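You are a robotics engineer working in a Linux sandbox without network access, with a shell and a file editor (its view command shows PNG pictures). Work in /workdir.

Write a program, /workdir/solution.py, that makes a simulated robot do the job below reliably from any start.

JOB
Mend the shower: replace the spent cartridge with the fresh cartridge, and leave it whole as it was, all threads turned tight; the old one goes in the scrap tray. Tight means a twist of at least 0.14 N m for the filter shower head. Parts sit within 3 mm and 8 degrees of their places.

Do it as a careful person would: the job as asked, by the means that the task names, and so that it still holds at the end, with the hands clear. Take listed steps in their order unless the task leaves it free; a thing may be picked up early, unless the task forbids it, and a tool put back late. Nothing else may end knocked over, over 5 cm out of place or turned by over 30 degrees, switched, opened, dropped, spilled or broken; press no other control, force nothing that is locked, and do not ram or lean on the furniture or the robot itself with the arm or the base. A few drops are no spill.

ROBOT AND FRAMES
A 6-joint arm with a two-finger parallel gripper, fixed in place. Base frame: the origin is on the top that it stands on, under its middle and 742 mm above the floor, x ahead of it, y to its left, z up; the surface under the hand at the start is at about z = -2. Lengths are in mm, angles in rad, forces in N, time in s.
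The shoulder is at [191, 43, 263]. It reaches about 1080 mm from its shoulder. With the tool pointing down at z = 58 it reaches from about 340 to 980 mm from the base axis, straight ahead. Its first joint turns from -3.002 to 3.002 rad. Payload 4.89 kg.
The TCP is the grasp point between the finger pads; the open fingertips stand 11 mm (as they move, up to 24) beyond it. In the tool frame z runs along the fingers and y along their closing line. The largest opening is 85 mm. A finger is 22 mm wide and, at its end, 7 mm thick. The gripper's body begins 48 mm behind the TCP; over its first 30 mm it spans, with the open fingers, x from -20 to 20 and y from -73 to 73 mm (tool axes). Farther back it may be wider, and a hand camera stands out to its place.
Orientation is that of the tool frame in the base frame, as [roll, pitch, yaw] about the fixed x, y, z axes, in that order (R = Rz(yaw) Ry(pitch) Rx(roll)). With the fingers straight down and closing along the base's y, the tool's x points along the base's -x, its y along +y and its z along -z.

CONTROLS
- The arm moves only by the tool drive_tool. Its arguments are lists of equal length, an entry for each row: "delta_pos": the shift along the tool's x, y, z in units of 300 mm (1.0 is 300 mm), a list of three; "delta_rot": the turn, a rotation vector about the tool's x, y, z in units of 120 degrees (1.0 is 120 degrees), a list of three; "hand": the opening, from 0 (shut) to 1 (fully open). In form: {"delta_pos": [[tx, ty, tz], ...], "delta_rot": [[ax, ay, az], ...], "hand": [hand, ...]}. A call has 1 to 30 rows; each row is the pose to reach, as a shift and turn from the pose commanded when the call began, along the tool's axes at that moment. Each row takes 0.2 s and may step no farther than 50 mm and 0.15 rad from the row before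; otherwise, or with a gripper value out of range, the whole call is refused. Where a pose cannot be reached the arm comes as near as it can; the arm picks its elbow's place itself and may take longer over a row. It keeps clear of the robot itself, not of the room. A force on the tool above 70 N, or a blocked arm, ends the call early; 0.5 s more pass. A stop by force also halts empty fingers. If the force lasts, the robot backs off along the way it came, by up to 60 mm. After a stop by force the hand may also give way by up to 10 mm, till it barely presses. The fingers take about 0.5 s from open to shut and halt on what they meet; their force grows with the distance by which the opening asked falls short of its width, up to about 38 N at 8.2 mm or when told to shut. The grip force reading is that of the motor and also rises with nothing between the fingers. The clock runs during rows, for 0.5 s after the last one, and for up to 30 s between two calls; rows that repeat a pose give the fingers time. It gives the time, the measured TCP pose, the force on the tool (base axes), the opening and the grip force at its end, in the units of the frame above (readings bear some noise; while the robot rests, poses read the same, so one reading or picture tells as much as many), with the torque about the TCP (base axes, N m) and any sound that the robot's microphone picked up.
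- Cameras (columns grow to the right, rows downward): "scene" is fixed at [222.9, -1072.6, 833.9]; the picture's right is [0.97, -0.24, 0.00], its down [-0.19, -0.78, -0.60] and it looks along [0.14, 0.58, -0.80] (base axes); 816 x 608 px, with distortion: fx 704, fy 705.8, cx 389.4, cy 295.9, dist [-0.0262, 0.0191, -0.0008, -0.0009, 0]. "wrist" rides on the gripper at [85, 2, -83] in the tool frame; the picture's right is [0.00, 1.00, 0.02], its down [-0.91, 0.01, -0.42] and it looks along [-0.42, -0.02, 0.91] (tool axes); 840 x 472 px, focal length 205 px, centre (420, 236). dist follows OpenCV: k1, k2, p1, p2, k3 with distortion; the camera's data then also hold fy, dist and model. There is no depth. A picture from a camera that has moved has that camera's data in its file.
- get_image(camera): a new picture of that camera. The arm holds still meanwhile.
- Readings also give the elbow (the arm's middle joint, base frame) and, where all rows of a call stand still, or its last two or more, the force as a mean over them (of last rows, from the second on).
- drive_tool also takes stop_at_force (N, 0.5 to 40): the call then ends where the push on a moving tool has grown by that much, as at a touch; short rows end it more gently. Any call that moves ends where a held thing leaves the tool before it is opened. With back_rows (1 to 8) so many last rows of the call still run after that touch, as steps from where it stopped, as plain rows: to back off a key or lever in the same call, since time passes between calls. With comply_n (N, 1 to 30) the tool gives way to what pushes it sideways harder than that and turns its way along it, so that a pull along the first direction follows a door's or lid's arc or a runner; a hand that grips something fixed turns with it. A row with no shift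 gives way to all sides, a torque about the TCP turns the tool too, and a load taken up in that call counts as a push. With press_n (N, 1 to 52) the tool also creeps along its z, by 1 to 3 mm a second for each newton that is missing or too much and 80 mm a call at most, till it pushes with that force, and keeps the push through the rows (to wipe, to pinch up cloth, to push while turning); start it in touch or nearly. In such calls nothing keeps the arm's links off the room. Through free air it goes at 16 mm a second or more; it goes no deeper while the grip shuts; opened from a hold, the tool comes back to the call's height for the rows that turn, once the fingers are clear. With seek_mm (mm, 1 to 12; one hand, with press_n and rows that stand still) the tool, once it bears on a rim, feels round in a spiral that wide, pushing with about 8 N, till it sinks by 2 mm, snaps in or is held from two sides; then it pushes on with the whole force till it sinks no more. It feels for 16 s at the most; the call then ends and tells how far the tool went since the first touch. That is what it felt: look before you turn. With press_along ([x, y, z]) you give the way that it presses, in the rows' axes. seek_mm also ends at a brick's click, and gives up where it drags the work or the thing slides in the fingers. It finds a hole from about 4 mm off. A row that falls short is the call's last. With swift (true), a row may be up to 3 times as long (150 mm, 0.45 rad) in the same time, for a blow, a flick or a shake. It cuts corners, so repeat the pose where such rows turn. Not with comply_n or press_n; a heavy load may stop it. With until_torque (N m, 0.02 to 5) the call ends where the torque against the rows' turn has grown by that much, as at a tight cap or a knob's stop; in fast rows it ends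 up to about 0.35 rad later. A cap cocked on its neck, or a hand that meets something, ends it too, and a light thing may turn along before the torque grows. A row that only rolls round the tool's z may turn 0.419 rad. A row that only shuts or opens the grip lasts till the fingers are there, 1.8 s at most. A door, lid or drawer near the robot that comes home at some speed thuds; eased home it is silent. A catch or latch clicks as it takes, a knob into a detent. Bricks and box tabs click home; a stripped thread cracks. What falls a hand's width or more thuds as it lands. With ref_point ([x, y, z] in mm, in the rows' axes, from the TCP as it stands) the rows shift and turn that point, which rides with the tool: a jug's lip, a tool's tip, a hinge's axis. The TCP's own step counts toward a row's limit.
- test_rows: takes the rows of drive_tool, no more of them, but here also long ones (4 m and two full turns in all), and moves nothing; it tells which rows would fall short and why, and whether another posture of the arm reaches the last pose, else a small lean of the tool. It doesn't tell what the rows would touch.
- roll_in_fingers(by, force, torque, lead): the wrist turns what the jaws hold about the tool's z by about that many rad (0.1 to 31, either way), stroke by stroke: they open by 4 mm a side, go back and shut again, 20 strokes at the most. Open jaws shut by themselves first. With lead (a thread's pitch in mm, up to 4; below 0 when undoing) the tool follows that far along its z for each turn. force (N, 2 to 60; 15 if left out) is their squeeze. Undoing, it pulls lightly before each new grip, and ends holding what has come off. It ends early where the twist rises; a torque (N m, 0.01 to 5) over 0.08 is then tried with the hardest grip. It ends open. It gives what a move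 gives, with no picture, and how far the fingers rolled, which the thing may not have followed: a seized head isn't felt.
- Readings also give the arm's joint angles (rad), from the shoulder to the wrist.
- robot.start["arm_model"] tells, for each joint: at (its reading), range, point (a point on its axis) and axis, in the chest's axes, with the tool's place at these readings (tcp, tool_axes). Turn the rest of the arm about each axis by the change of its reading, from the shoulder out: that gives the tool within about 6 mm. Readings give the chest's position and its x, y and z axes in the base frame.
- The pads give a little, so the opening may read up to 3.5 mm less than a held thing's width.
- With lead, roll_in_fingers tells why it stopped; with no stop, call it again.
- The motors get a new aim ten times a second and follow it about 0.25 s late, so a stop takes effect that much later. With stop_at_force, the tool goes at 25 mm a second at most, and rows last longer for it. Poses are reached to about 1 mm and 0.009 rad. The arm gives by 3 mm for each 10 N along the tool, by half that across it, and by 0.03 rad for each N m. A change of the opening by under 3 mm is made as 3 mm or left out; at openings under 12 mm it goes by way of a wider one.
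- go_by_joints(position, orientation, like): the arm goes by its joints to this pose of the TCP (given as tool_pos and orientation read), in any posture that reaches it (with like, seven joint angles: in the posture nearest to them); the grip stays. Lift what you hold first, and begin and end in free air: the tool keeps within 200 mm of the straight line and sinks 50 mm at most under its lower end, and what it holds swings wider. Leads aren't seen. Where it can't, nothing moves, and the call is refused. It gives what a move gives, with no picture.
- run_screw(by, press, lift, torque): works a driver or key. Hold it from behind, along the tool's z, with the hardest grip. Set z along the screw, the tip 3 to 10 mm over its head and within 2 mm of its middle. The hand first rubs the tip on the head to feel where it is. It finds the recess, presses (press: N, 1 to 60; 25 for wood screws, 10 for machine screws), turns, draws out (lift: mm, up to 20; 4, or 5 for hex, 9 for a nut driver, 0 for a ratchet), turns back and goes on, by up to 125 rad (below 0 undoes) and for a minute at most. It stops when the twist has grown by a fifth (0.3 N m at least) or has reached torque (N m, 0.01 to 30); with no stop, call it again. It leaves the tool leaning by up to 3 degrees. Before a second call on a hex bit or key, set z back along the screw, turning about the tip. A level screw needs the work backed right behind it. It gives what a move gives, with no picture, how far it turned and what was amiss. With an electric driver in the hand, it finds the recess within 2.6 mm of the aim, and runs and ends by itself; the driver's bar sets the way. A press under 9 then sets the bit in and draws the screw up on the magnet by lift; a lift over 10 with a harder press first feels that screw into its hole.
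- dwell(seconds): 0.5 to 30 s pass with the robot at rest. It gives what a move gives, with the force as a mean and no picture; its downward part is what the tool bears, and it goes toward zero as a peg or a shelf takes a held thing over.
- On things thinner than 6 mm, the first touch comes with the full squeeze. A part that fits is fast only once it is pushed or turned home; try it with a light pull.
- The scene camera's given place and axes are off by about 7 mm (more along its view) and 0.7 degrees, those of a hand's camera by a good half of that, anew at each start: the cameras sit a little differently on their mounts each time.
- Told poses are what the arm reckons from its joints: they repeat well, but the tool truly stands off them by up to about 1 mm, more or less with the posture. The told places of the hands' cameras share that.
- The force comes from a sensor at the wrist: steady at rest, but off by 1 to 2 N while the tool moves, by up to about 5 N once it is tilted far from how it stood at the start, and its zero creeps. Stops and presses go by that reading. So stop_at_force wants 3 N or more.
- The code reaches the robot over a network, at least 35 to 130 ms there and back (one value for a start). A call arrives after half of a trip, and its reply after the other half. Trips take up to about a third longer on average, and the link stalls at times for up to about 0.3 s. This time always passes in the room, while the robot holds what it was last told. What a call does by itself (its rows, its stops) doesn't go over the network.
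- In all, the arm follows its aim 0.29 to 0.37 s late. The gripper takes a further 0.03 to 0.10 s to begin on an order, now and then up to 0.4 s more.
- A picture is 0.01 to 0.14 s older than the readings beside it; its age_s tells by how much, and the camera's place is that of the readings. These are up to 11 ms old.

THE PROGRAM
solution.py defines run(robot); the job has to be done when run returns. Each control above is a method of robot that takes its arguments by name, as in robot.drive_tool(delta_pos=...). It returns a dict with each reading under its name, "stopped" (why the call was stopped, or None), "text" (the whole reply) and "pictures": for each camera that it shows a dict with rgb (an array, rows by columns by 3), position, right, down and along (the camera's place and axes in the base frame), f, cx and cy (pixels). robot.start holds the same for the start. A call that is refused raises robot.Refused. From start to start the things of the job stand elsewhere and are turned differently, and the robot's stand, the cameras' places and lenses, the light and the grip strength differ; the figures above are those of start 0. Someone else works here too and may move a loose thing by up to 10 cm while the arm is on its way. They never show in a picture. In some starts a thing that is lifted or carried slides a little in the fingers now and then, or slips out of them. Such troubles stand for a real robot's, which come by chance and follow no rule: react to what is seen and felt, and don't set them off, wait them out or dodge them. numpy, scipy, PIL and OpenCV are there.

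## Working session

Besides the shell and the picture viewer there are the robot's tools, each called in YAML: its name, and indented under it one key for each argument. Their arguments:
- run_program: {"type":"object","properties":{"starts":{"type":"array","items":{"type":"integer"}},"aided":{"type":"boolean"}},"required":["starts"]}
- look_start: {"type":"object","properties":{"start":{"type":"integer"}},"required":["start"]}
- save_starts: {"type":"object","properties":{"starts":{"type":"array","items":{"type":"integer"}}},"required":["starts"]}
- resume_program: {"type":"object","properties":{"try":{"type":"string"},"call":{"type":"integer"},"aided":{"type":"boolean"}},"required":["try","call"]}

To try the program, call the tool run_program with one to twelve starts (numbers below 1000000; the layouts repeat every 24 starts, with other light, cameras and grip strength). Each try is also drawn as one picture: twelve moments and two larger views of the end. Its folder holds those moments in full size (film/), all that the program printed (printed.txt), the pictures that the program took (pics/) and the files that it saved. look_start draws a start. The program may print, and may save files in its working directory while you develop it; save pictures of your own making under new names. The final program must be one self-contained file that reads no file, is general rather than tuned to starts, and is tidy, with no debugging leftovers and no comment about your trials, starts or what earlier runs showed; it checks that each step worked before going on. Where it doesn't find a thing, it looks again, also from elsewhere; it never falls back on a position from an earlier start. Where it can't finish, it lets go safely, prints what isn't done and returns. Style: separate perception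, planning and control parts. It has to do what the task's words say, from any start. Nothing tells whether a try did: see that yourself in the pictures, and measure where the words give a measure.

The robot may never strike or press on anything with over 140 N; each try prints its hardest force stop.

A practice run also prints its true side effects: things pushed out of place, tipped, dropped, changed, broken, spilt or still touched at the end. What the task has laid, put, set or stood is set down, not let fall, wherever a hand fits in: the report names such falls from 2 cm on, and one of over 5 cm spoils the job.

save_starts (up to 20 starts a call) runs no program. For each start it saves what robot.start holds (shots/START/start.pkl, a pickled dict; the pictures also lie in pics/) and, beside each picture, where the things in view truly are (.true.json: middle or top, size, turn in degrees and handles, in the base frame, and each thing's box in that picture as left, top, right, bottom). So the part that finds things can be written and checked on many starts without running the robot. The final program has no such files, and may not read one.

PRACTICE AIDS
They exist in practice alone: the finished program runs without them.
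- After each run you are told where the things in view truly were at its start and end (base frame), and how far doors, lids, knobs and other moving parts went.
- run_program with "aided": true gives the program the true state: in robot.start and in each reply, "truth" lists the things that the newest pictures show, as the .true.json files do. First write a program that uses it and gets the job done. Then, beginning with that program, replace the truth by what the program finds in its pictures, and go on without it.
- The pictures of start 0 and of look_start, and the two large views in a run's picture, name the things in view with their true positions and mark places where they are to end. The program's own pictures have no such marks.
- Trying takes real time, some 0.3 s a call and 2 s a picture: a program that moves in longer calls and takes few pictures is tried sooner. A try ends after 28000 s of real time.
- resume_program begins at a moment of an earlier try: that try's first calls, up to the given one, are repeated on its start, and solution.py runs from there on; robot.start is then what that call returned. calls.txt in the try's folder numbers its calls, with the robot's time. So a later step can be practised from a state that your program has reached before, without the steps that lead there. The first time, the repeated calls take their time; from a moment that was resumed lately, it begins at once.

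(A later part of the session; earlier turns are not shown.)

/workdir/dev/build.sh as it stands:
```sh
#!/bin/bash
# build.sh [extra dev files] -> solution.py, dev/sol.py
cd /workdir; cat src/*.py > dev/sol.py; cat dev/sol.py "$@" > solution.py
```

```bash
cd /workdir && dev/build.sh && wc -l solution.py src/*.py && python dev/unused.py; awk 'length>120' solution.py | wc -l; diff <(cat dev/solution_041.py) solution.py | head -400
```

```text
  2098 solution.py
    34 src/00_head.py
    59 src/05_const.py
    95 src/10_geom.py
   179 src/20_view.py
    64 src/25_calib.py
   132 src/30_shapes.py
   152 src/35_fit.py
   337 src/40_scene.py
   106 src/50_kin.py
   298 src/55_plan.py
    82 src/70_arm.py
   257 src/75_hands.py
   303 src/90_job.py
  4196 total
unused ['__init__', '__matmul__']
0
767,768c767
<         clutter = grow(shrink((votes < 1.7) & (self.mat.depth_of(self.grid) > 8), 1), 1)
<         self._room = (ndimage.distance_transform_edt(~clutter) * self.CELL).astype(np.float32)
---
>         self._map_clutter(grow(shrink((votes < 1.7) & (self.mat.depth_of(self.grid) > 8), 1), 1))
772a772,780
>     def _map_clutter(self, covered):
>         """Note each cell's distance from the things on the mat; small specks are taken for shadows."""
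>         bare = sum(blobs(covered, 16), np.zeros(covered.shape)) == 0
>         self._room = (ndimage.distance_transform_edt(bare) * self.CELL).astype(np.float32)
> 
>     def unmap(self, spot, radius):
>         """Take a loose part's footprint off the map of the things that stay where they are."""
>         self._map_clutter((self._room == 0) & (apart(self.grid, spot) > radius))
> 
845c853
<         return votes.sum() >= 0.9 * shown.sum()
---
>         return np.mean(shown - votes) < 0.07
950c958
<         elif shape is FRESH and guess.tilt < 0.01 and self.bench.room(guess.p[None])[0] < 1:
---
>         elif shape is FRESH and guess.tilt < 0.01 and self.bench.room(guess.p[None])[0] < shape.width:
1260c1268
<         by_leaflet = (np.abs(along) < LEAFLET_WIDTH / 2 + 40 + margin) & (beyond < 300)
---
>         by_leaflet = (np.abs(along) < LEAFLET_WIDTH / 2 + 10 + margin) & (beyond < 300)
1314a1323,1325
>     def allows(self, tool, grip):
>         return bool(self._best([(0.0, tool, grip, True)], 0.0))
> 
1384,1385c1395,1398
<         tilts = (0.0, 0.45, np.pi / 2, np.pi) if load.shape is CAP else (0.0, np.pi / 2)
<         for tilt, i in product(tilts, np.argsort(-merit)[:240:5]):
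---
>         ways = [(0.0, True), (np.pi / 2, True), (np.pi / 2, False)]
>         if load.shape is CAP:
>             ways = ways[:1] + [(0.45, True)] + ways[1:] + [(np.pi, False)]
>         for (tilt, choosy), i in product(ways, np.argsort(-merit)[:240:5]):
1389c1402
<                                    for pose in poses], wrist)
---
>                                    for pose in poses if not choosy or self._can_stand_up(load.shape, pose)], wrist)
1393a1407,1412
>     def _can_stand_up(self, shape, pose):
>         """Whether a part stands, or lies so that the hand can lean toward its top to stand it up."""
>         grip = GRIPS[shape][0]
>         tool = Pose(pose.apply(grip.level * UP) + 4 * UP, pointing_down(yaw_of(-pose.axis), -0.93))
>         return pose.tilt < 1.0 or self.allows(tool @ upright(-grip.depth * UP), grip)
> 
1395,1400c1414,1415
<         """A cost for leaving a part so that it cannot be stood up, or not be taken from both of its sides."""
<         if abs(pose.axis[2]) < 0.5:
<             grip = GRIPS[shape][0]
<             tool = Pose(pose.apply(grip.level * UP) + 4 * UP, pointing_down(yaw_of(-pose.axis), -0.93))
<             return 0.0 if self._best([(0.0, tool @ upright(-grip.depth * UP), grip, True)], 0.0) else np.inf
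<         if shape.round:
---
>         """A cost for standing the head so that it cannot be taken from both of its sides."""
>         if shape.round or pose.tilt > 1.0:
1431,1436c1446,1447
<         """A pose for the load in the tray: lying, with its gripped end just off the floor, else standing."""
<         for tilt in (*LAYING_TILTS, 0.0):
<             pose = self._in_tray(load, tilt, wrist)
<             if pose is not None:
<                 return pose
<         raise Trouble("the hand cannot get into the scrap tray")
---
>         """A pose for the load in the tray: lying, with its gripped end just off the floor, else standing; or None."""
>         return next(filter(None, (self._in_tray(load, tilt, wrist) for tilt in (*LAYING_TILTS, 0.0))), None)
1506c1517
<     def move(self, *corners, step=40.0):
---
>     def move(self, *corners, step=40.0, **options):
1512c1523
<         if self._follow(poses + [last]):
---
>         if self._follow(poses + [last], **options):
1516c1527
<         """A short move through free air, corrected till a point that rides with the tool is in place."""
---
>         """A short, wary move through free air, corrected till a point that rides with the tool is in place."""
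1521c1532
<             self.move(goal, step=20.0)
---
>             self.move(goal, step=6.0, stop_at_force=12.0)
1587a1599
>         bench.unmap(self.scene.parts[FRESH].p, 0.8 * FRESH.width)
1722a1735,1736
>         if not self.planner.allows(self.load.tool_for(target.raised(8.0)), self.load.grip):
>             raise Trouble(f"the {shape.name} has shifted in the fingers")
1740a1755,1765
>     def lay_in_tray(self, doubt_tray=True):
>         """Set the load down in the scrap tray; if the hold does not allow that, on the mat to be taken anew."""
>         target = self.planner.into_tray(self.load, self.arm.wrist)
>         if target is None:
>             return self.park()
>         view = self.scene.mask_head(self.carry_over(target, 85.0))
>         if doubt_tray and self.scene.bench.tray_has_moved(view):
>             self.locate_tray()
>             return self.lay_in_tray(doubt_tray=False)
>         return self.set_down(target)
> 
1766c1791,1793
<         self.travel(arm.kinematics.within_reach(arm.pose.raised(level + SURVEY_LEVEL + 30 - arm.pose.p[2])))
---
>         clear = arm.kinematics.within_reach(arm.pose.raised(level + SURVEY_LEVEL + 30 - arm.pose.p[2]))
>         self.travel(clear.raised(arm.pose.p[2] - clear.p[2]))
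>         arm.move(clear)
1868c1895
<         hands, scene, bench = self.hands, self.scene, self.scene.bench
---
>         hands, scene = self.hands, self.scene
1879,1884c1906
<         target = hands.planner.into_tray(hands.load, self.arm.wrist)
<         if bench.tray_has_moved(scene.mask_head(hands.carry_over(target, 85.0))):
<             hands.locate_tray()
<             target = hands.planner.into_tray(hands.load, self.arm.wrist)
<             hands.carry_over(target, 40.0)
<         hands.set_down(target)
---
>         hands.lay_in_tray()
```

```bash
cd /workdir && cat src/00_head.py src/05_const.py src/50_kin.py src/70_arm.py
```

```text
"""Replace the filter cartridge of a clamped hand shower.

The head is unscrewed and stood on the mat, the sieve cap is put beside it, the spent cartridge
is laid in the scrap tray and the fresh one goes into the handle; then cap and head go back on.

Lengths are in mm, angles in rad, forces in N. The file has four parts: geometry, perception,
planning and control, followed by the job's steps.
"""
from collections import Counter
from contextlib import suppress
from copy import copy
from dataclasses import dataclass, replace
from itertools import combinations, product

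import cv2
import numpy as np
from scipy import ndimage
from scipy.optimize import least_squares
from scipy.sparse import coo_matrix
from scipy.sparse.csgraph import connected_components
from scipy.spatial.distance import cdist
from scipy.spatial.transform import Rotation

UP = np.array([0.0, 0.0, 1.0])


class Trouble(Exception):
    """A step could not be done."""


class Setback(Trouble):
    """A step could not be done, and the one before it has to be checked again."""


# The kit at its usual size; the size at hand is measured on the head. Levels are above the mat.
MAT_WIDTH = 316.0
MAT_THICKNESS = 8.0
PLATE_LEVEL = 12.0
CLAMP_LEVEL = 55.0
CLAMP_SPAN = np.array([43.0, 25.0])
MOUTH_LEVEL = 109.0
CLEAR_LEVEL = 148.0
TRAY_FLOOR_LEVEL = 4.0
TRAY_RIM_LEVEL = 30.0
CLUTTER_LEVEL = 33.0
LEAFLET_WIDTH = 420.0
LEAFLET_HEIGHT = 265.0
SURVEY_LEVEL = 330.0
CLOSE_LEVEL = 262.0
CARRY_LEVEL = 270.0

# The head's thread: how far it may have to be undone, and how far past its start it comes free.
THREAD_PITCH = 3.0
LEAST_UNDOING = 9.0
MOST_UNDOING = 32.0
THREAD_LEAD_IN = np.radians(20)
MOST_ASKEW = np.radians(5.5)
MOST_RESTARTS = 4
TIGHT_TWIST = 0.14
HOME_TWIST = 0.33

# Ranges of log(R/G), log(B/G) and log(G), each less that of the mat, which takes out the light.
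# A second entry gives the paler look of the colour in glare.
PALETTE = {
    "white": [[(0.08, 0.2), (-0.12, 0.04), (0.05, 1.2)], [(-0.06, 0.2), (-0.1, 0.18), (0.52, 1.2)]],
    "blue": [[(-1.0, -0.17), (0.11, 0.6), (-0.6, 0.9)]],
    "teal": [[(-0.6, -0.15), (-0.1, 0.25), (-0.3, 0.8)]],
    "orange": [[(0.4, 0.8), (-1.2, -0.13), (-0.6, 0.7)], [(0.22, 0.5), (-0.5, -0.13), (0.32, 0.8)]],
    "mesh": [[(0.0, 0.24), (-0.16, 0.08), (-0.7, 0.9)]],
    "brown": [[(0.3, 0.75), (-0.9, -0.1), (-1.2, 0.25)]],
    "red": [[(0.47, 3.0), (-4.0, 0.5), (-2.0, 0.8)]],
}

# How well a part's edges and colours have to fit: where it is expected, elsewhere, and to end a search.
FAIR_SUPPORT = 0.7
GOOD_SUPPORT = 0.9
SURE_SUPPORT = 1.08

MOST_MISHAPS = 7
NUDGE_REACH = 100.0
FULL_OPENING = 85.0
CAMERA_PLACE = np.array([82.0, 0.0, -80.0])
LAYING_TILTS = np.radians([82, 77, 70])
EASY_REACH = 560.0
# Beyond this angle of the first joint the arm may meet the pole of its stand.
POLE_ANGLE = -1.83
# The elbow is kept this far from straight, and every joint this far from its ends.
LEAST_BEND = 0.23
JOINT_MARGIN = 0.11
# Bent farther than this, elbow and wrist may bring the hand against the robot.
EASY_BENDS = np.array([2.4, 2.1])


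# ======================================================================================
# Planning
# ======================================================================================

class Kinematics:
    """The arm's model, to tell ahead which poses it reaches and how it stands there."""

    def __init__(self, start):
        model = start["arm_model"]
        chest = Pose(np.array(start["chest position"], float), np.array(start["chest axes"], float).T)
        self.used = [i for i, axis in enumerate(model["axis"]) if np.linalg.norm(axis) > 0.5]
        self.zero = np.array(model["at"])[self.used]
        self.limits = np.array(model["range"])[self.used] + [JOINT_MARGIN, -JOINT_MARGIN]
        self.limits[[0, 2], 0] = POLE_ANGLE, LEAST_BEND
        self.points = chest.apply(np.array(model["point"])[self.used])
        self.axes = unit(np.array(model["axis"])[self.used] @ chest.R.T)
        self.tool = chest @ Pose(np.array(model["tcp"], float), turn(rotvec_of(np.array(model["tool_axes"]).T)))
        self.base = at_height(self.points[0], 0.0)

    def _forward(self, joints):
        """The tool's pose, and a point and the direction of each joint's axis."""
        motion, lines = upright(np.zeros(3)), []
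        for point, axis, rotation in zip(self.points, self.axes, turn(self.axes * (joints - self.zero)[:, None])):
            lines.append((motion.apply(point), motion.R @ axis))
            motion = motion @ Pose(point - rotation @ point, rotation)
        return (motion @ self.tool, *np.array(lines).transpose(1, 0, 2))

    def solve(self, pose):
        """Joint angles that come nearest to a pose in the starting posture, and whether they will do."""
        joints = self.zero.copy()
        joints[0] += wrap(yaw_of(pose.p - self.base) - yaw_of(self.tool.p - self.base))
        joints[-1] += wrap(self._forward(joints)[0].yaw - pose.yaw)
        for _ in range(20):
            now, points, axes = self._forward(joints)
            error = np.r_[pose.p - now.p, 300 * rotvec_of(pose.R @ now.R.T)]
            arrived = np.abs(error).max() < 0.2
            if arrived:
                break
            jacobian = np.hstack([np.cross(axes, now.p - points), 300 * axes]).T
            step = np.linalg.solve(jacobian.T @ jacobian + 25 * np.eye(6), jacobian.T @ error)
            joints = joints + step * min(1.0, 0.4 / np.abs(step).max())
            joints[:-1] = np.clip(joints, *self.limits.T)[:-1]
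        joints[-1] = wrap(joints[-1])
        return joints, arrived and self.limits[-1, 0] < joints[-1] < self.limits[-1, 1]

    def reaches(self, *poses):
        return all(self.solve(pose)[1] for pose in poses)

    def underside(self, joints):
        """Points under and beside the forearm and the wrist."""
        chain = self._forward(joints)[1][2:]
        spine = np.vstack([np.linspace(a, b, 7) for a, b in zip(chain, chain[1:])])
        around = np.array([[0, 0, -60], [55, 0, -35], [-55, 0, -35], [0, 55, -35], [0, -55, -35]])
        return (spine[:, None] + around).reshape(-1, 3)

    def outward(self, point):
        return unit(at_height(point - self.base, 0.0))

    def within_reach(self, pose):
        """The pose, drawn toward the middle of the arm's range as far as it takes to reach it."""
        easy = self.base + EASY_REACH * heading(np.clip(yaw_of(pose.p - self.base), -1.0, 1.0))
        for share in np.linspace(0, 1, 41):
            nearer = pose.shifted(share * at_height(easy - pose.p, 0.0))
            if self.reaches(nearer):
                return nearer
        raise Trouble("a place is out of the arm's reach")

    def easy_yaw(self, point):
        """The tool's yaw at which the last joint is in the middle of its range."""
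        yaw = yaw_of(-self.outward(point))
        return yaw + self.solve(self.within_reach(Pose(np.asarray(point, float), pointing_down(yaw))))[0][-1]

    def path(self, start, goal, step):
        """Poses from start to goal, on an arc round the base, that keep the last joint in its range."""
        swing = turn_onto(start.axis, goal.axis)
        roll = rotvec_of((swing @ start.R).T @ goal.R)[2]
        change = self.solve(goal)[0] - self.solve(start)[0]
        roll += 2 * np.pi * np.round((change[-1] - change[0] - roll) / (2 * np.pi))
        bearing = yaw_of(start.p - self.base)
        sweep = wrap(yaw_of(goal.p - self.base) - bearing)
        first, last = (np.array([apart(pose.p, self.base), pose.p[2]]) for pose in (start, goal))
        length = np.hypot(np.linalg.norm(last - first), sweep * max(first[0], last[0]))
        count = int(max(length / step, np.hypot(np.linalg.norm(rotvec_of(swing)), roll) / 0.14)) + 1
        poses = []
        for share in np.arange(1, count + 1) / count:
            radius, z = first + share * (last - first)
            poses.append(Pose(self.base + radius * heading(bearing + share * sweep) + z * UP,
                              turn(share * rotvec_of(swing)) @ start.R @ turn(share * roll * UP)))
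        return poses

    def survey_poses(self, mat):
        """Poses high over the mat that differ enough in roll, place and lean to calibrate the camera."""
        middle = mat.centre + SURVEY_LEVEL * UP
        yaw = self.easy_yaw(middle)
        poses = self.poses_round(middle)
        for along in (heading(mat.yaw), -heading(mat.yaw)):
            poses.append(Pose(middle + 170 * along, pointing_down(yaw)))
            poses.append(Pose(middle + 60 * along, turn_onto(UP, unit(UP + 0.45 * along)) @ pointing_down(yaw)))
        return [self.within_reach(pose) for pose in poses]

    def poses_round(self, point):
        """Poses at a point with the camera on four sides of it."""
        yaw = self.easy_yaw(point)
        return [self.within_reach(Pose(point, pointing_down(yaw + roll))) for roll in (2.4, 0.8, -2.4, -0.8)]


# ======================================================================================
# Control
# ======================================================================================

class Arm:
    """Moves in the base frame, on top of the robot's rows in the tool frame."""

    def __init__(self, robot):
        self.robot = robot
        self.kinematics = Kinematics(robot.start)
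        self.asked_opening = FULL_OPENING
        self._note(robot.start)

    def _note(self, reply):
        self.pose = Pose(np.array(reply["tool_pos"], float),
                         Rotation.from_euler("xyz", reply["orientation"]).as_matrix())
        self.wrist = float(reply["joint angles"][-1])
        self.twist = float(reply["wrist_torque"][2])
        self.opening = float(reply["opening"])
        self.stopped = reply["stopped"]

    def picture(self, camera="wrist"):
        return View(self.robot.get_image(camera=camera)["pictures"][camera], self.pose)

    def _rows(self, shifts, turns, **options):
        try:
            reply = self.robot.drive_tool(delta_pos=(np.asarray(shifts, float) / 300).tolist(),
                                          delta_rot=(np.asarray(turns, float) / np.radians(120)).tolist(),
                                          hand=[self.asked_opening / FULL_OPENING] * len(shifts), **options)
        except self.robot.Refused as refusal:
            raise Trouble(f"a move was refused ({refusal})") from refusal
        self._note(reply)
        if any(key.startswith("out of reach") for key in reply):
            raise Trouble("a move fell short")

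    def rest(self, rows=2, **options):
        self._rows(np.zeros((rows, 3)), np.zeros((rows, 3)), **options)

    def set_opening(self, opening):
        opening = float(np.clip(opening, 0, FULL_OPENING))
        if opening != self.asked_opening:
            self.asked_opening = opening
            self.rest(3)

    def roll(self, angle, step=0.4, **options):
        """Turn about the tool's z."""
        turns = np.linspace(0, angle, int(abs(angle) / step) + 2)[1:, None] * UP
        self._rows(np.zeros_like(turns), turns, **options)

    def _follow(self, poses, **options):
        """Go through the poses; tells whether the tool was stopped on the way."""
        origin = self.pose
        for first in range(0, len(poses), 21):
            rows = [origin.inverse() @ pose for pose in poses[first:first + 21]]
            self._rows([row.p for row in rows], [rotvec_of(row.R) for row in rows], **options)
            if self.stopped:
                return True
            origin = origin @ rows[-1]
        return False

    def move(self, *corners, step=40.0, **options):
        """A move through free air."""
        poses, last = [], self.pose
        for corner in corners:
            poses += self.kinematics.path(last, corner, step) + [corner]
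            last = corner
        if self._follow(poses + [last], **options):
            raise Trouble(f"a move was cut short ({self.stopped})")

    def settle(self, goal, point=np.zeros(3)):
        """A short, wary move through free air, corrected till a point that rides with the tool is in place."""
        for _ in range(3):
            miss = self.pose.apply(point) - goal.apply(point)
            if np.linalg.norm(miss * [1, 1, 0.5]) < 0.55 and np.linalg.norm(rotvec_of(goal.R.T @ self.pose.R)) < 0.012:
                break
            self.move(goal, step=6.0, stop_at_force=12.0)

    def feel(self, goal, force=4.0, step=1.2):
        """A slow move that ends at a touch; tells whether there was one."""
        return self._follow(self.kinematics.path(self.pose, goal, step), stop_at_force=force)
```

```bash
cd /workdir && cat src/75_hands.py
```

```text
class Handler:
    """Looks for parts, picks them up, carries them and sets them down."""

    def __init__(self, arm):
        self.arm = arm
        self.load = self.lost = None
        self.correction = self.scene = self.planner = None
        self.failed_grips = []

    def look(self):
        """A view from the wrist, with gripper and load masked; notes how the load sits in the fingers."""
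        view = self.arm.picture().mount(self.correction, self.arm.opening)
        if self.load is not None:
            self.load = replace(self.load, hold=self.scene.in_hand(self.load.shape, self.load.hold, view))
            view.hide(self.scene.skin(self.load.shape, view.tool @ self.load.hold))
        return view

    def look_from(self, pose):
        self.travel(pose)
        return self.look()

    def _pictures_from(self, poses):
        views = []
        for pose in poses:
            self.arm.move(pose)
            views.append(self.arm.picture())
        return views

    def _find_mat(self):
        arm, kinematics = self.arm, self.arm.kinematics
        start = arm.pose
        mat = guess_mat(arm.picture("scene"))
        for swing in (0.0, -0.4, 0.4, -0.8, 0.8):
            pose = start.turned(turn(swing * UP), kinematics.base).raised(60)
            if mat is None and kinematics.reaches(pose):
                mat = guess_mat(self._pictures_from([pose])[0])
        if mat is None:
            raise Trouble("the mat with the shower is not seen")
        over = at_height(mat.centre, max(start.p[2], mat.centre[2] + SURVEY_LEVEL))
        for roll in (0.0, 1.2, -1.2):
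            pose = kinematics.within_reach(Pose(over, pointing_down(kinematics.easy_yaw(over) + roll)))
            closer = guess_mat(self._pictures_from([pose])[0])
            if closer is not None:
                return closer
        return mat

    def survey(self):
        """Calibrate the wrist camera and map the bench."""
        kinematics = self.arm.kinematics
        rough = self._find_mat()
        views = self._pictures_from(kinematics.survey_poses(rough))
        self.correction, points = calibrate(views)
        bench = Bench([view.mount(self.correction, FULL_OPENING) for view in views], points, rough)
        views += self._pictures_from(kinematics.poses_round(at_height(bench.plate.centre, bench.level + CLOSE_LEVEL)))
        self.correction, points = calibrate(views)
        bench = Bench([view.mount(self.correction, FULL_OPENING) for view in views], points, bench.mat)
        self.scene = Scene(bench, views[-4:])
        self.planner = Planner(kinematics, self.scene)
        fresh = self.scene.search(FRESH, views[:4] + views[-4:], bench.mat.centre, bench.mat.length / 2)
        self.scene.parts[FRESH] = fresh.pose if fresh else self._hunt(FRESH, bench.mat.centre)
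        bench.unmap(self.scene.parts[FRESH].p, 0.8 * FRESH.width)

    def travel(self, goal):
        self.arm.move(*self.planner.route(self.arm.pose, goal, self.arm.opening, self.load))

    def look_under(self, pose):
        """A view of what is under a pose of the tool, from so far beside it that no load hides it."""
        aside = upright([-45.0 * (self.load is not None), 0.0, 0.0])
        return self.look_from(self.arm.kinematics.within_reach(pose @ aside))

    def look_round(self, place):
        poses = self.arm.kinematics.poses_round(at_height(place, self.scene.bench.level + CLOSE_LEVEL))
        return [self.look_under(pose) for pose in poses]

    def locate_tray(self):
        bench = self.scene.bench
        bench.tray = bench.find_tray(self.look_round(bench.tray.centre))

    def locate_clamp(self):
        bench = self.scene.bench
        for _ in range(2):
            before = bench.plate.centre
            views = self.look_round(before)
            if not self.scene.handle_has_moved(views):
                break
            bench.plate = bench.find_plate(views)
            if apart(before, bench.plate.centre) < 15:
                break
        self.scene.find_handle(views)

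    def _hunt(self, shape, near):
        """Look for a part from high over one place after another."""
        best = None
        for place in self.planner.lookouts(near):
            best = best_of([best, self.scene.search(shape, self.look_round(place), place, 240.0)])
            if best is not None and best.support > SURE_SUPPORT:
                break
        if best is None:
            raise Trouble(f"the {shape.name} is not seen anywhere")
        return best.pose

    def locate(self, shape):
        """Measure a part from close by and from two sides; if it is gone, look for it from elsewhere."""
        scene = self.scene
        self.arm.set_opening(FULL_OPENING)
        for attempt in range(5):
            if self.lost is shape:
                scene.parts[shape], self.lost = self._hunt(shape, scene.parts[shape].p), None
            expected = scene.parts[shape]
            views = [self.look_from(pose) for pose in self.planner.viewpoints(shape, expected, self.arm.wrist)]
            if attempt == 0 and scene.on_handle(expected) and not scene.confirm(shape, expected, views):
                self.locate_clamp()
                continue
            part = scene.find(shape, views, expected)
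            if part is None:
                self.lost = shape
                continue
            scene.parts[shape] = part
            if apart(middle_of(shape, part).p, middle_of(shape, expected).p) < 30:
                if scene.on_handle(part) and part.tilt < 0.01:
                    scene.handle = at_height(part.p, scene.bench.level)
                return part
        raise Trouble(f"the {shape.name} is not seen clearly")

    def pick(self, shape, misfit=lambda load: 100 * abs(load.lean), may_clear=True):
        """Grip a part that has just been located. If another keeps the hand off, that one is moved away."""
        place = middle_of(shape, self.scene.parts[shape]).p
        failed = [tool for where, tool in self.failed_grips if apart(where, place) < 15]
        choice = self.planner.grip(shape, self.arm.wrist, misfit, failed)
        other = self.planner.in_the_way(shape) if may_clear and (choice is None or len(failed) > 1) else None
        if other is not None:
            self.locate(other)
            self.pick(other, may_clear=False)
            self.park()
            raise Trouble(f"the {other.name} stood in the way to the {shape.name}")
        if choice is None:
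            raise Trouble(f"the hand cannot get at the {shape.name}")
        grip, tool = choice
        try:
            self.reach_round(shape, grip, tool)
            self.clasp(shape, grip)
        except Trouble:
            self.failed_grips.append((place, tool))
            raise
        self.load = Load.taken(shape, grip, self.scene.parts.pop(shape), self.arm.pose)

    def reach_round(self, shape, grip, tool):
        """Bring the open fingers down round a part, after a last look that it is still there."""
        arm, scene = self.arm, self.scene
        part = scene.parts[shape]
        hover = tool.raised(scene.skin(shape, part)[:, 2].max() + 34 - tool.p[2])
        self.travel(hover.raised(15))
        arm.set_opening(self.planner.open_for(grip))
        arm.move(hover)
        seen = scene.confirm(shape, part, [self.look()], doubt=4.0 if part.tilt < 0.01 else 1.0)
        if seen is None or apart(middle_of(shape, seen.pose).p, middle_of(shape, part).p) > 3:
            raise Trouble(f"the {shape.name} is no longer where it was")
        if arm.feel(tool, force=8.0, step=5.0):
            raise Trouble(f"the fingers met something on their way round the {shape.name}")
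        arm.settle(tool)

    def clasp(self, shape, grip):
        width = grip.width * self.scene.scale
        self.arm.set_opening(width - grip.squeeze)
        if abs(self.arm.opening - width) > 2.0:
            self.arm.rest()
        if abs(self.arm.opening - width) > 2.0:
            raise Trouble(f"the fingers did not shut on the {shape.name}")

    def lift(self, by):
        if self.arm.feel(self.arm.pose.raised(by), force=25.0, step=5.0):
            raise Trouble(f"the {self.load.shape.name} did not come along ({self.arm.stopped})")

    def carry_over(self, target, gap):
        """Bring the load over a pose, with room to spare should it have slid; returns the view there."""
        return self.look_from(self.load.tool_for(target.raised(gap + 16)))

    def lower(self, target, gap, beyond=6.0, step=1.2):
        """From gap over a pose, lower the load by feel; returns how far over it the load came to bear, or None."""
        self.arm.settle(self.load.tool_for(target.raised(gap)), self.load.hold.p)
        if self.arm.feel(self.arm.pose.raised(-gap - beyond), step=step):
            return self.height_over(target)
        return None

    def height_over(self, target):
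        return (self.arm.pose @ self.load.hold).p[2] - target.p[2]

    def release(self, resting):
        """Let the load go, to come to rest at this pose, and draw the fingers off it."""
        arm, load = self.arm, self.load
        self.scene.parts[load.shape], self.load = resting, None
        arm.set_opening(self.planner.open_for(GRIPS[load.shape][0] if resting.tilt < 0.3 else load.grip))
        arm.move(arm.pose.raised(self.scene.skin(load.shape, resting)[:, 2].max() + 50 - arm.pose.p[2]), step=15.0)

    def set_down(self, target):
        shape = self.load.shape
        if not self.planner.allows(self.load.tool_for(target.raised(8.0)), self.load.grip):
            raise Trouble(f"the {shape.name} has shifted in the fingers")
        if self.lower(target, 8.0, beyond=32.0) is None:
            raise Trouble(f"the {shape.name} found nothing to stand on")
        if shape.round:
            middle = middle_of(shape, target).p
            tilt = min(shape.rests, key=lambda rest: abs(rest - target.tilt))
            target = shape.resting(self.scene.bench.ground(middle), self.scene.scale, yaw_of(target.axis), tilt)
        self.release(target)

    def park(self):
        """Set the load down on a spot of the mat that is seen to be bare."""
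        shunned = []
        for _ in range(4):
            target = self.planner.parking(self.load, self.arm.wrist, shunned)
            if self.scene.bench.is_bare(target.p, 35.0, self.carry_over(target, 95.0)):
                return self.set_down(target)
            shunned.append(target.p)
        raise Trouble(f"no bare spot is seen for the {self.load.shape.name}")

    def lay_in_tray(self, doubt_tray=True):
        """Set the load down in the scrap tray; if the hold does not allow that, on the mat to be taken anew."""
        target = self.planner.into_tray(self.load, self.arm.wrist)
        if target is None:
            return self.park()
        view = self.scene.mask_head(self.carry_over(target, 85.0))
        if doubt_tray and self.scene.bench.tray_has_moved(view):
            self.locate_tray()
            return self.lay_in_tray(doubt_tray=False)
        return self.set_down(target)

    def recover(self):
        """After a mishap: note whether the load is still held, and rise into free air."""
        arm, load = self.arm, self.load
        arm.rest()
        if load and arm.opening < load.grip.width * self.scene.scale - 2.0:
            below = self.scene.bench.ground(middle_of(load.shape, arm.pose @ load.hold).p)
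            self.scene.parts[load.shape] = upright(below)
            self.load, self.lost = None, load.shape
        if self.load is None:
            arm.set_opening(max(arm.opening + 10, 45.0))
        rise = self.planner.safe_height(arm.pose, arm.opening, self.load) - arm.pose.p[2]
        if rise > 0:
            arm.feel(arm.kinematics.within_reach(arm.pose.raised(rise)), force=15.0, step=5.0)

    def withdraw(self):
        """Put down whatever is held, if need be just where it is, and rise clear of the bench."""
        arm, level = self.arm, self.scene.bench.level
        try:
            self.recover()
            if self.load is not None:
                self.park()
        except Trouble:
            if self.load is not None:
                arm.feel(arm.pose.raised(level - arm.pose.p[2]), step=3.0)
                self.release(arm.pose @ self.load.hold)
        clear = arm.kinematics.within_reach(arm.pose.raised(level + SURVEY_LEVEL + 30 - arm.pose.p[2]))
        self.travel(clear.raised(arm.pose.p[2] - clear.p[2]))
        arm.move(clear)
```

```bash
cd /workdir && cat src/90_job.py
```

```text
# ======================================================================================
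# The job
# ======================================================================================

class Repair:
    """The steps of the repair. Each is repeated till a look or a feel shows that it is done."""

    def __init__(self, arm):
        self.arm = arm
        self.hands = Handler(arm)
        self.scene = None
        self.undone = 0.0
        self.least_undoing = LEAST_UNDOING
        self.restarts = 0
        self.thread_yaw = None

    def survey(self):
        self.hands.survey()
        self.scene = self.hands.scene
        self.thread_yaw = self.scene.parts[HEAD].yaw
        return True

    def _grip_mounted_head(self, way):
        """Grip the head on the handle from the side that leaves the wrist most room to turn that way."""
        arm, kinematics, scene, grip = self.arm, self.arm.kinematics, self.scene, GRIPS[HEAD][0]
        head = upright(at_height(scene.handle, scene.parts[HEAD].p[2]), scene.parts[HEAD].yaw)
        place = head.apply((grip.level * scene.scale + grip.depth) * UP)
        sides = filter(kinematics.reaches, (Pose(place, pointing_down(head.yaw + flip)) for flip in (0, np.pi)))
        tool = min(sides, key=lambda side: way * kinematics.solve(side)[0][-1], default=None)
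        if tool is None:
            raise Trouble("the head is out of the arm's reach")
        arm.set_opening(FULL_OPENING)
        if np.linalg.norm(arm.pose.p - place) < 8 and arm.pose.tilt > np.pi - 0.03:
            arm.roll(kinematics.solve(tool)[0][-1] - kinematics.solve(arm.pose)[0][-1])
            arm.settle(tool)
        else:
            self.hands.reach_round(HEAD, grip, tool)
        self.hands.clasp(HEAD, grip)
        return Load.taken(HEAD, grip, head, arm.pose)

    def _room_to_turn(self, way):
        return self.arm.kinematics.limits[-1, 1] - 0.03 - way * self.arm.wrist

    def _head_is_fast(self, rise):
        """Whether the gripped head holds against a light pull."""
        return self.arm.feel(self.arm.pose.raised(rise), force=6.0)

    def _undo_head(self):
        """Undo the head with a light pull, at last in short steps; returns the yaw at which it came free."""
        arm, scene = self.arm, self.scene
        load, risen, yaw = self._grip_mounted_head(-1), 0.0, scene.parts[HEAD].yaw
        while risen < 2.5:
            if self.undone > MOST_UNDOING:
                raise Trouble("the head does not come off")
            if self._room_to_turn(-1) < 0.14:
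                if not self._head_is_fast(7.0):
                    break
                load, risen = self._grip_mounted_head(-1), 0.0
            angle = np.clip(self.least_undoing - self.undone, 0.14, self._room_to_turn(-1))
            expected = arm.pose.p[2] + angle * THREAD_PITCH / (2 * np.pi)
            arm.roll(-angle, step=min(0.25, 0.6 * angle), press_n=4, press_along=[0, 0, -1])
            self.undone += angle
            scene.parts[HEAD] = arm.pose @ load.hold
            risen = max(0.0, risen + arm.pose.p[2] - expected - 0.55)
            if not risen:
                yaw = scene.parts[HEAD].yaw
        del scene.parts[HEAD]
        self.hands.load = load
        self.least_undoing = max(LEAST_UNDOING, self.undone - 1.5)
        return yaw

    def _lift_off_handle(self):
        self.hands.lift(max(5.0, -self.hands.height_over(self.scene.over_handle(CLEAR_LEVEL))))

    def unscrew_head(self):
        scene = self.scene
        if scene.on_handle(self.hands.locate(HEAD)):
            self.thread_yaw = self._undo_head() + THREAD_LEAD_IN
        scene.parts.update({CAP: scene.seat(CAP), SPENT: scene.seat(SPENT)})
        return True

    def _put_aside(self, shape):
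        hands = self.hands
        if hands.load is None:
            if not self.scene.on_handle(hands.locate(shape)):
                return True
            hands.pick(shape)
        if self.scene.on_handle(self.arm.pose @ hands.load.hold):
            self._lift_off_handle()
        hands.park()
        return False

    def put_head_aside(self):
        return self._put_aside(HEAD)

    def put_cap_aside(self):
        return self._put_aside(CAP)

    def scrap_spent_cartridge(self):
        hands, scene = self.hands, self.scene
        if hands.load is None:
            part = hands.locate(SPENT)
            if not scene.on_handle(part) and not scene.in_tray(SPENT):
                hands.locate_tray()
            if scene.in_tray(SPENT):
                return True
            leans = hands.planner.laying_leans(SPENT) or [0.0]
            hands.pick(SPENT, lambda load: 200 * np.abs(np.subtract(leans, load.lean)).min())
            if scene.on_handle(part):
                hands.lift(-hands.height_over(scene.over_handle(MOUTH_LEVEL + 8)))
        hands.lay_in_tray()
        return False

    def _is_seated(self, shape):
        if self.hands.load is not None:
            return False
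        part = self.hands.locate(shape)
        return self.scene.on_handle(part) and abs(part.p[2] - self.scene.seat(shape).p[2]) < 4

    def _bring_to_handle(self, shape, yaws, gap):
        """Carry a located part to gap over its seat, and return its seated pose.

        If the hand can't seat it in the hold that it got, it is stood on the mat instead.
        """
        hands, scene, planner = self.hands, self.scene, self.hands.planner
        if hands.load is None:
            hands.pick(shape, lambda load: 200 * abs(load.lean) + planner.unwieldiness(load, yaws[0]))
            hands.lift(10.0)
        seat = planner.onto_handle(hands.load, yaws, self.arm.wrist)
        if seat is not None:
            view = hands.look_under(hands.load.tool_for(seat.raised(gap + 16)))
            if scene.stack_has_changed([view]) and scene.stack_has_changed(hands.look_round(scene.handle)):
                self._back_off("the handle is not as it was left")
            if hands.load.fit_to_seat:
                hands.carry_over(seat, gap)
                return seat
        hands.park()
        return None

    def _back_off(self, reason):
        """Put down a load that would not go on, so that the handle and what sits on it are measured afresh."""
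        hands = self.hands
        hands.recover()
        if hands.load is None:
            raise Trouble(reason)
        hands.park()
        hands.locate_clamp()
        raise Setback(reason)

    def insert_fresh_cartridge(self):
        arm, hands, scene = self.arm, self.hands, self.scene
        if self._is_seated(FRESH):
            return True
        depth = scene.scale * (MOUTH_LEVEL - SEAT_LEVELS[FRESH])
        seat = self._bring_to_handle(FRESH, Planner.YAWS, depth + 6)
        if seat is not None:
            if hands.lower(seat.raised(depth), 6.0, beyond=10.0) is not None:
                arm.rest(press_n=5, seek_mm=4)
            if not arm.feel(arm.pose.raised(7 - hands.height_over(seat)), force=10.0, step=4.0):
                arm.feel(arm.pose.raised(-12))
            if abs(hands.height_over(seat)) > 15:
                self._back_off("the fresh cartridge did not go into the handle")
            hands.release(seat)
        return False

    def refit_cap(self):
        hands = self.hands
        if self._is_seated(CAP):
            return True
        seat = self._bring_to_handle(CAP, Planner.YAWS, 11.0)
        if seat is not None:
            height = hands.lower(seat, 11.0)
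            if height is not None and height > 3:
                self.arm.rest(press_n=4, seek_mm=3)
            if hands.height_over(seat) > 3:
                self._back_off("the sieve cap did not go onto the cartridge")
            hands.release(seat)
        return False

    def screw_head_on(self):
        hands, scene = self.hands, self.scene
        if hands.load is None and scene.on_handle(hands.locate(HEAD)):
            hands.load = self._grip_mounted_head(1)
            del scene.parts[HEAD]
            if not self._head_is_fast(16.0):
                self._lift_off_handle()
                return False
        else:
            seat = self._bring_to_handle(HEAD, [self.thread_yaw], 47.0)
            if seat is None:
                return False
            if not self._start_thread(seat.raised(9.0)):
                self._back_off("the head's thread did not take")
            if hands.load.hold.tilt < np.pi - 0.025:
                hands.release(seat.raised(9.0))
                return False
        load, hands.load = hands.load, None
        self._drive_home(load)
        return self._head_faces_right()

    def _start_thread(self, start):
        """Set the head on its thread till it holds against a pull, now and then feeling round; tells if it took."""
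        arm, hands = self.arm, self.hands
        arm.settle(hands.load.tool_for(start.raised(38.0)), hands.load.hold.p)
        for seek_width in (0, 0, 2, 0, 0, 4, 0, 0, 2):
            arm.feel(arm.pose.raised(-8 - hands.height_over(start)), step=1.4)
            if seek_width:
                arm.rest(press_n=5, seek_mm=seek_width)
            if self._head_is_fast(7 - min(0.0, hands.height_over(start))):
                return hands.height_over(start) < 6
        return False

    def _drive_home(self, load):
        """Turn the head on: briskly nearly as far as it was undone, then slowly, and in small steps once it binds."""
        arm, scene = self.arm, self.scene
        turned, binding = 0.0, 0
        while True:
            scene.parts[HEAD] = arm.pose @ load.hold
            room = self._room_to_turn(1)
            if turned > MOST_UNDOING:
                raise Trouble("the head does not come tight")
            if room < 0.1:
                load = self._grip_mounted_head(1)
                turned += 0.1
            elif binding:
                arm.roll(0.01)
                binding -= 1
                if arm.twist > HOME_TWIST:
                    arm.rest()
                    if arm.twist > 1.5 * TIGHT_TWIST:
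                        break
            else:
                angle, step = (min(room, self.undone - 1.2), 0.2) if self.undone > 1.4 else (room, 0.06)
                before = arm.wrist
                arm.roll(min(angle, 28 * step), step=step, press_n=5, until_torque=0.12)
                self.undone -= arm.wrist - before
                turned += max(arm.wrist - before, 0.5)
                binding = 70 * bool(arm.stopped)
        arm.set_opening(FULL_OPENING)
        arm.move(arm.pose.raised(70), step=15.0)
        if not self._is_seated(HEAD):
            raise Trouble("the head came tight short of its seat")

    def _head_faces_right(self):
        """Whether the tight head is in line with the clamp. If not, it comes off to start its thread elsewhere."""
        bench = self.scene.bench
        with suppress(Trouble):
            bench.plate = bench.find_plate(self.hands.look_round(self.scene.handle))
        askew = wrap(self.scene.parts[HEAD].yaw + np.pi / 2 - bench.plate.yaw, np.pi)
        if abs(askew) < MOST_ASKEW:
            return True
        if self.restarts == MOST_RESTARTS:
            print(f"The head is tight, but {np.degrees(abs(askew)):.0f} degrees out of line with the clamp.")
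            return True
        self.restarts, self.undone = self.restarts + 1, 0.0
        self._undo_head()
        self.thread_yaw -= askew
        self._lift_off_handle()
        return False

    def _carry_out(self, step, shape):
        hands = self.hands
        if hands.load is not None and hands.load.shape is not shape:
            hands.park()
        if not any(step() for _ in range(10)):
            raise Trouble("it did not work out")

    def _work_through(self, steps):
        """Take the steps off the list as they are done. After a mishap, try again."""
        done, mishaps = [], Counter()
        while steps:
            try:
                self._carry_out(*steps[0])
                done.append(steps.pop(0))
            except Trouble as trouble:
                mishaps[steps[0]] += 1
                if mishaps[steps[0]] > MOST_MISHAPS:
                    raise
                print(f"Trying again: {trouble}.")
                if isinstance(trouble, Setback):
                    steps.insert(0, done.pop())
                if self.scene is not None:
                    self.hands.recover()

    def run(self):
        steps = [(self.survey, None), (self.unscrew_head, HEAD), (self.put_head_aside, HEAD), (self.put_cap_aside, CAP),
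                 (self.scrap_spent_cartridge, SPENT), (self.insert_fresh_cartridge, FRESH), (self.refit_cap, CAP),
                 (self.screw_head_on, HEAD)]
        try:
            self._work_through(steps)
            print("The shower is mended.")
        except Trouble as trouble:
            undone = ", ".join(step.__name__.replace("_", " ") for step, _ in steps)
            print(f"Stopped because {trouble}. Not done: {undone}.")
        try:
            if self.scene is not None:
                self.hands.withdraw()
        except Trouble as trouble:
            print(f"The hand could not withdraw: {trouble}.")


def run(robot):
    Repair(Arm(robot)).run()
```

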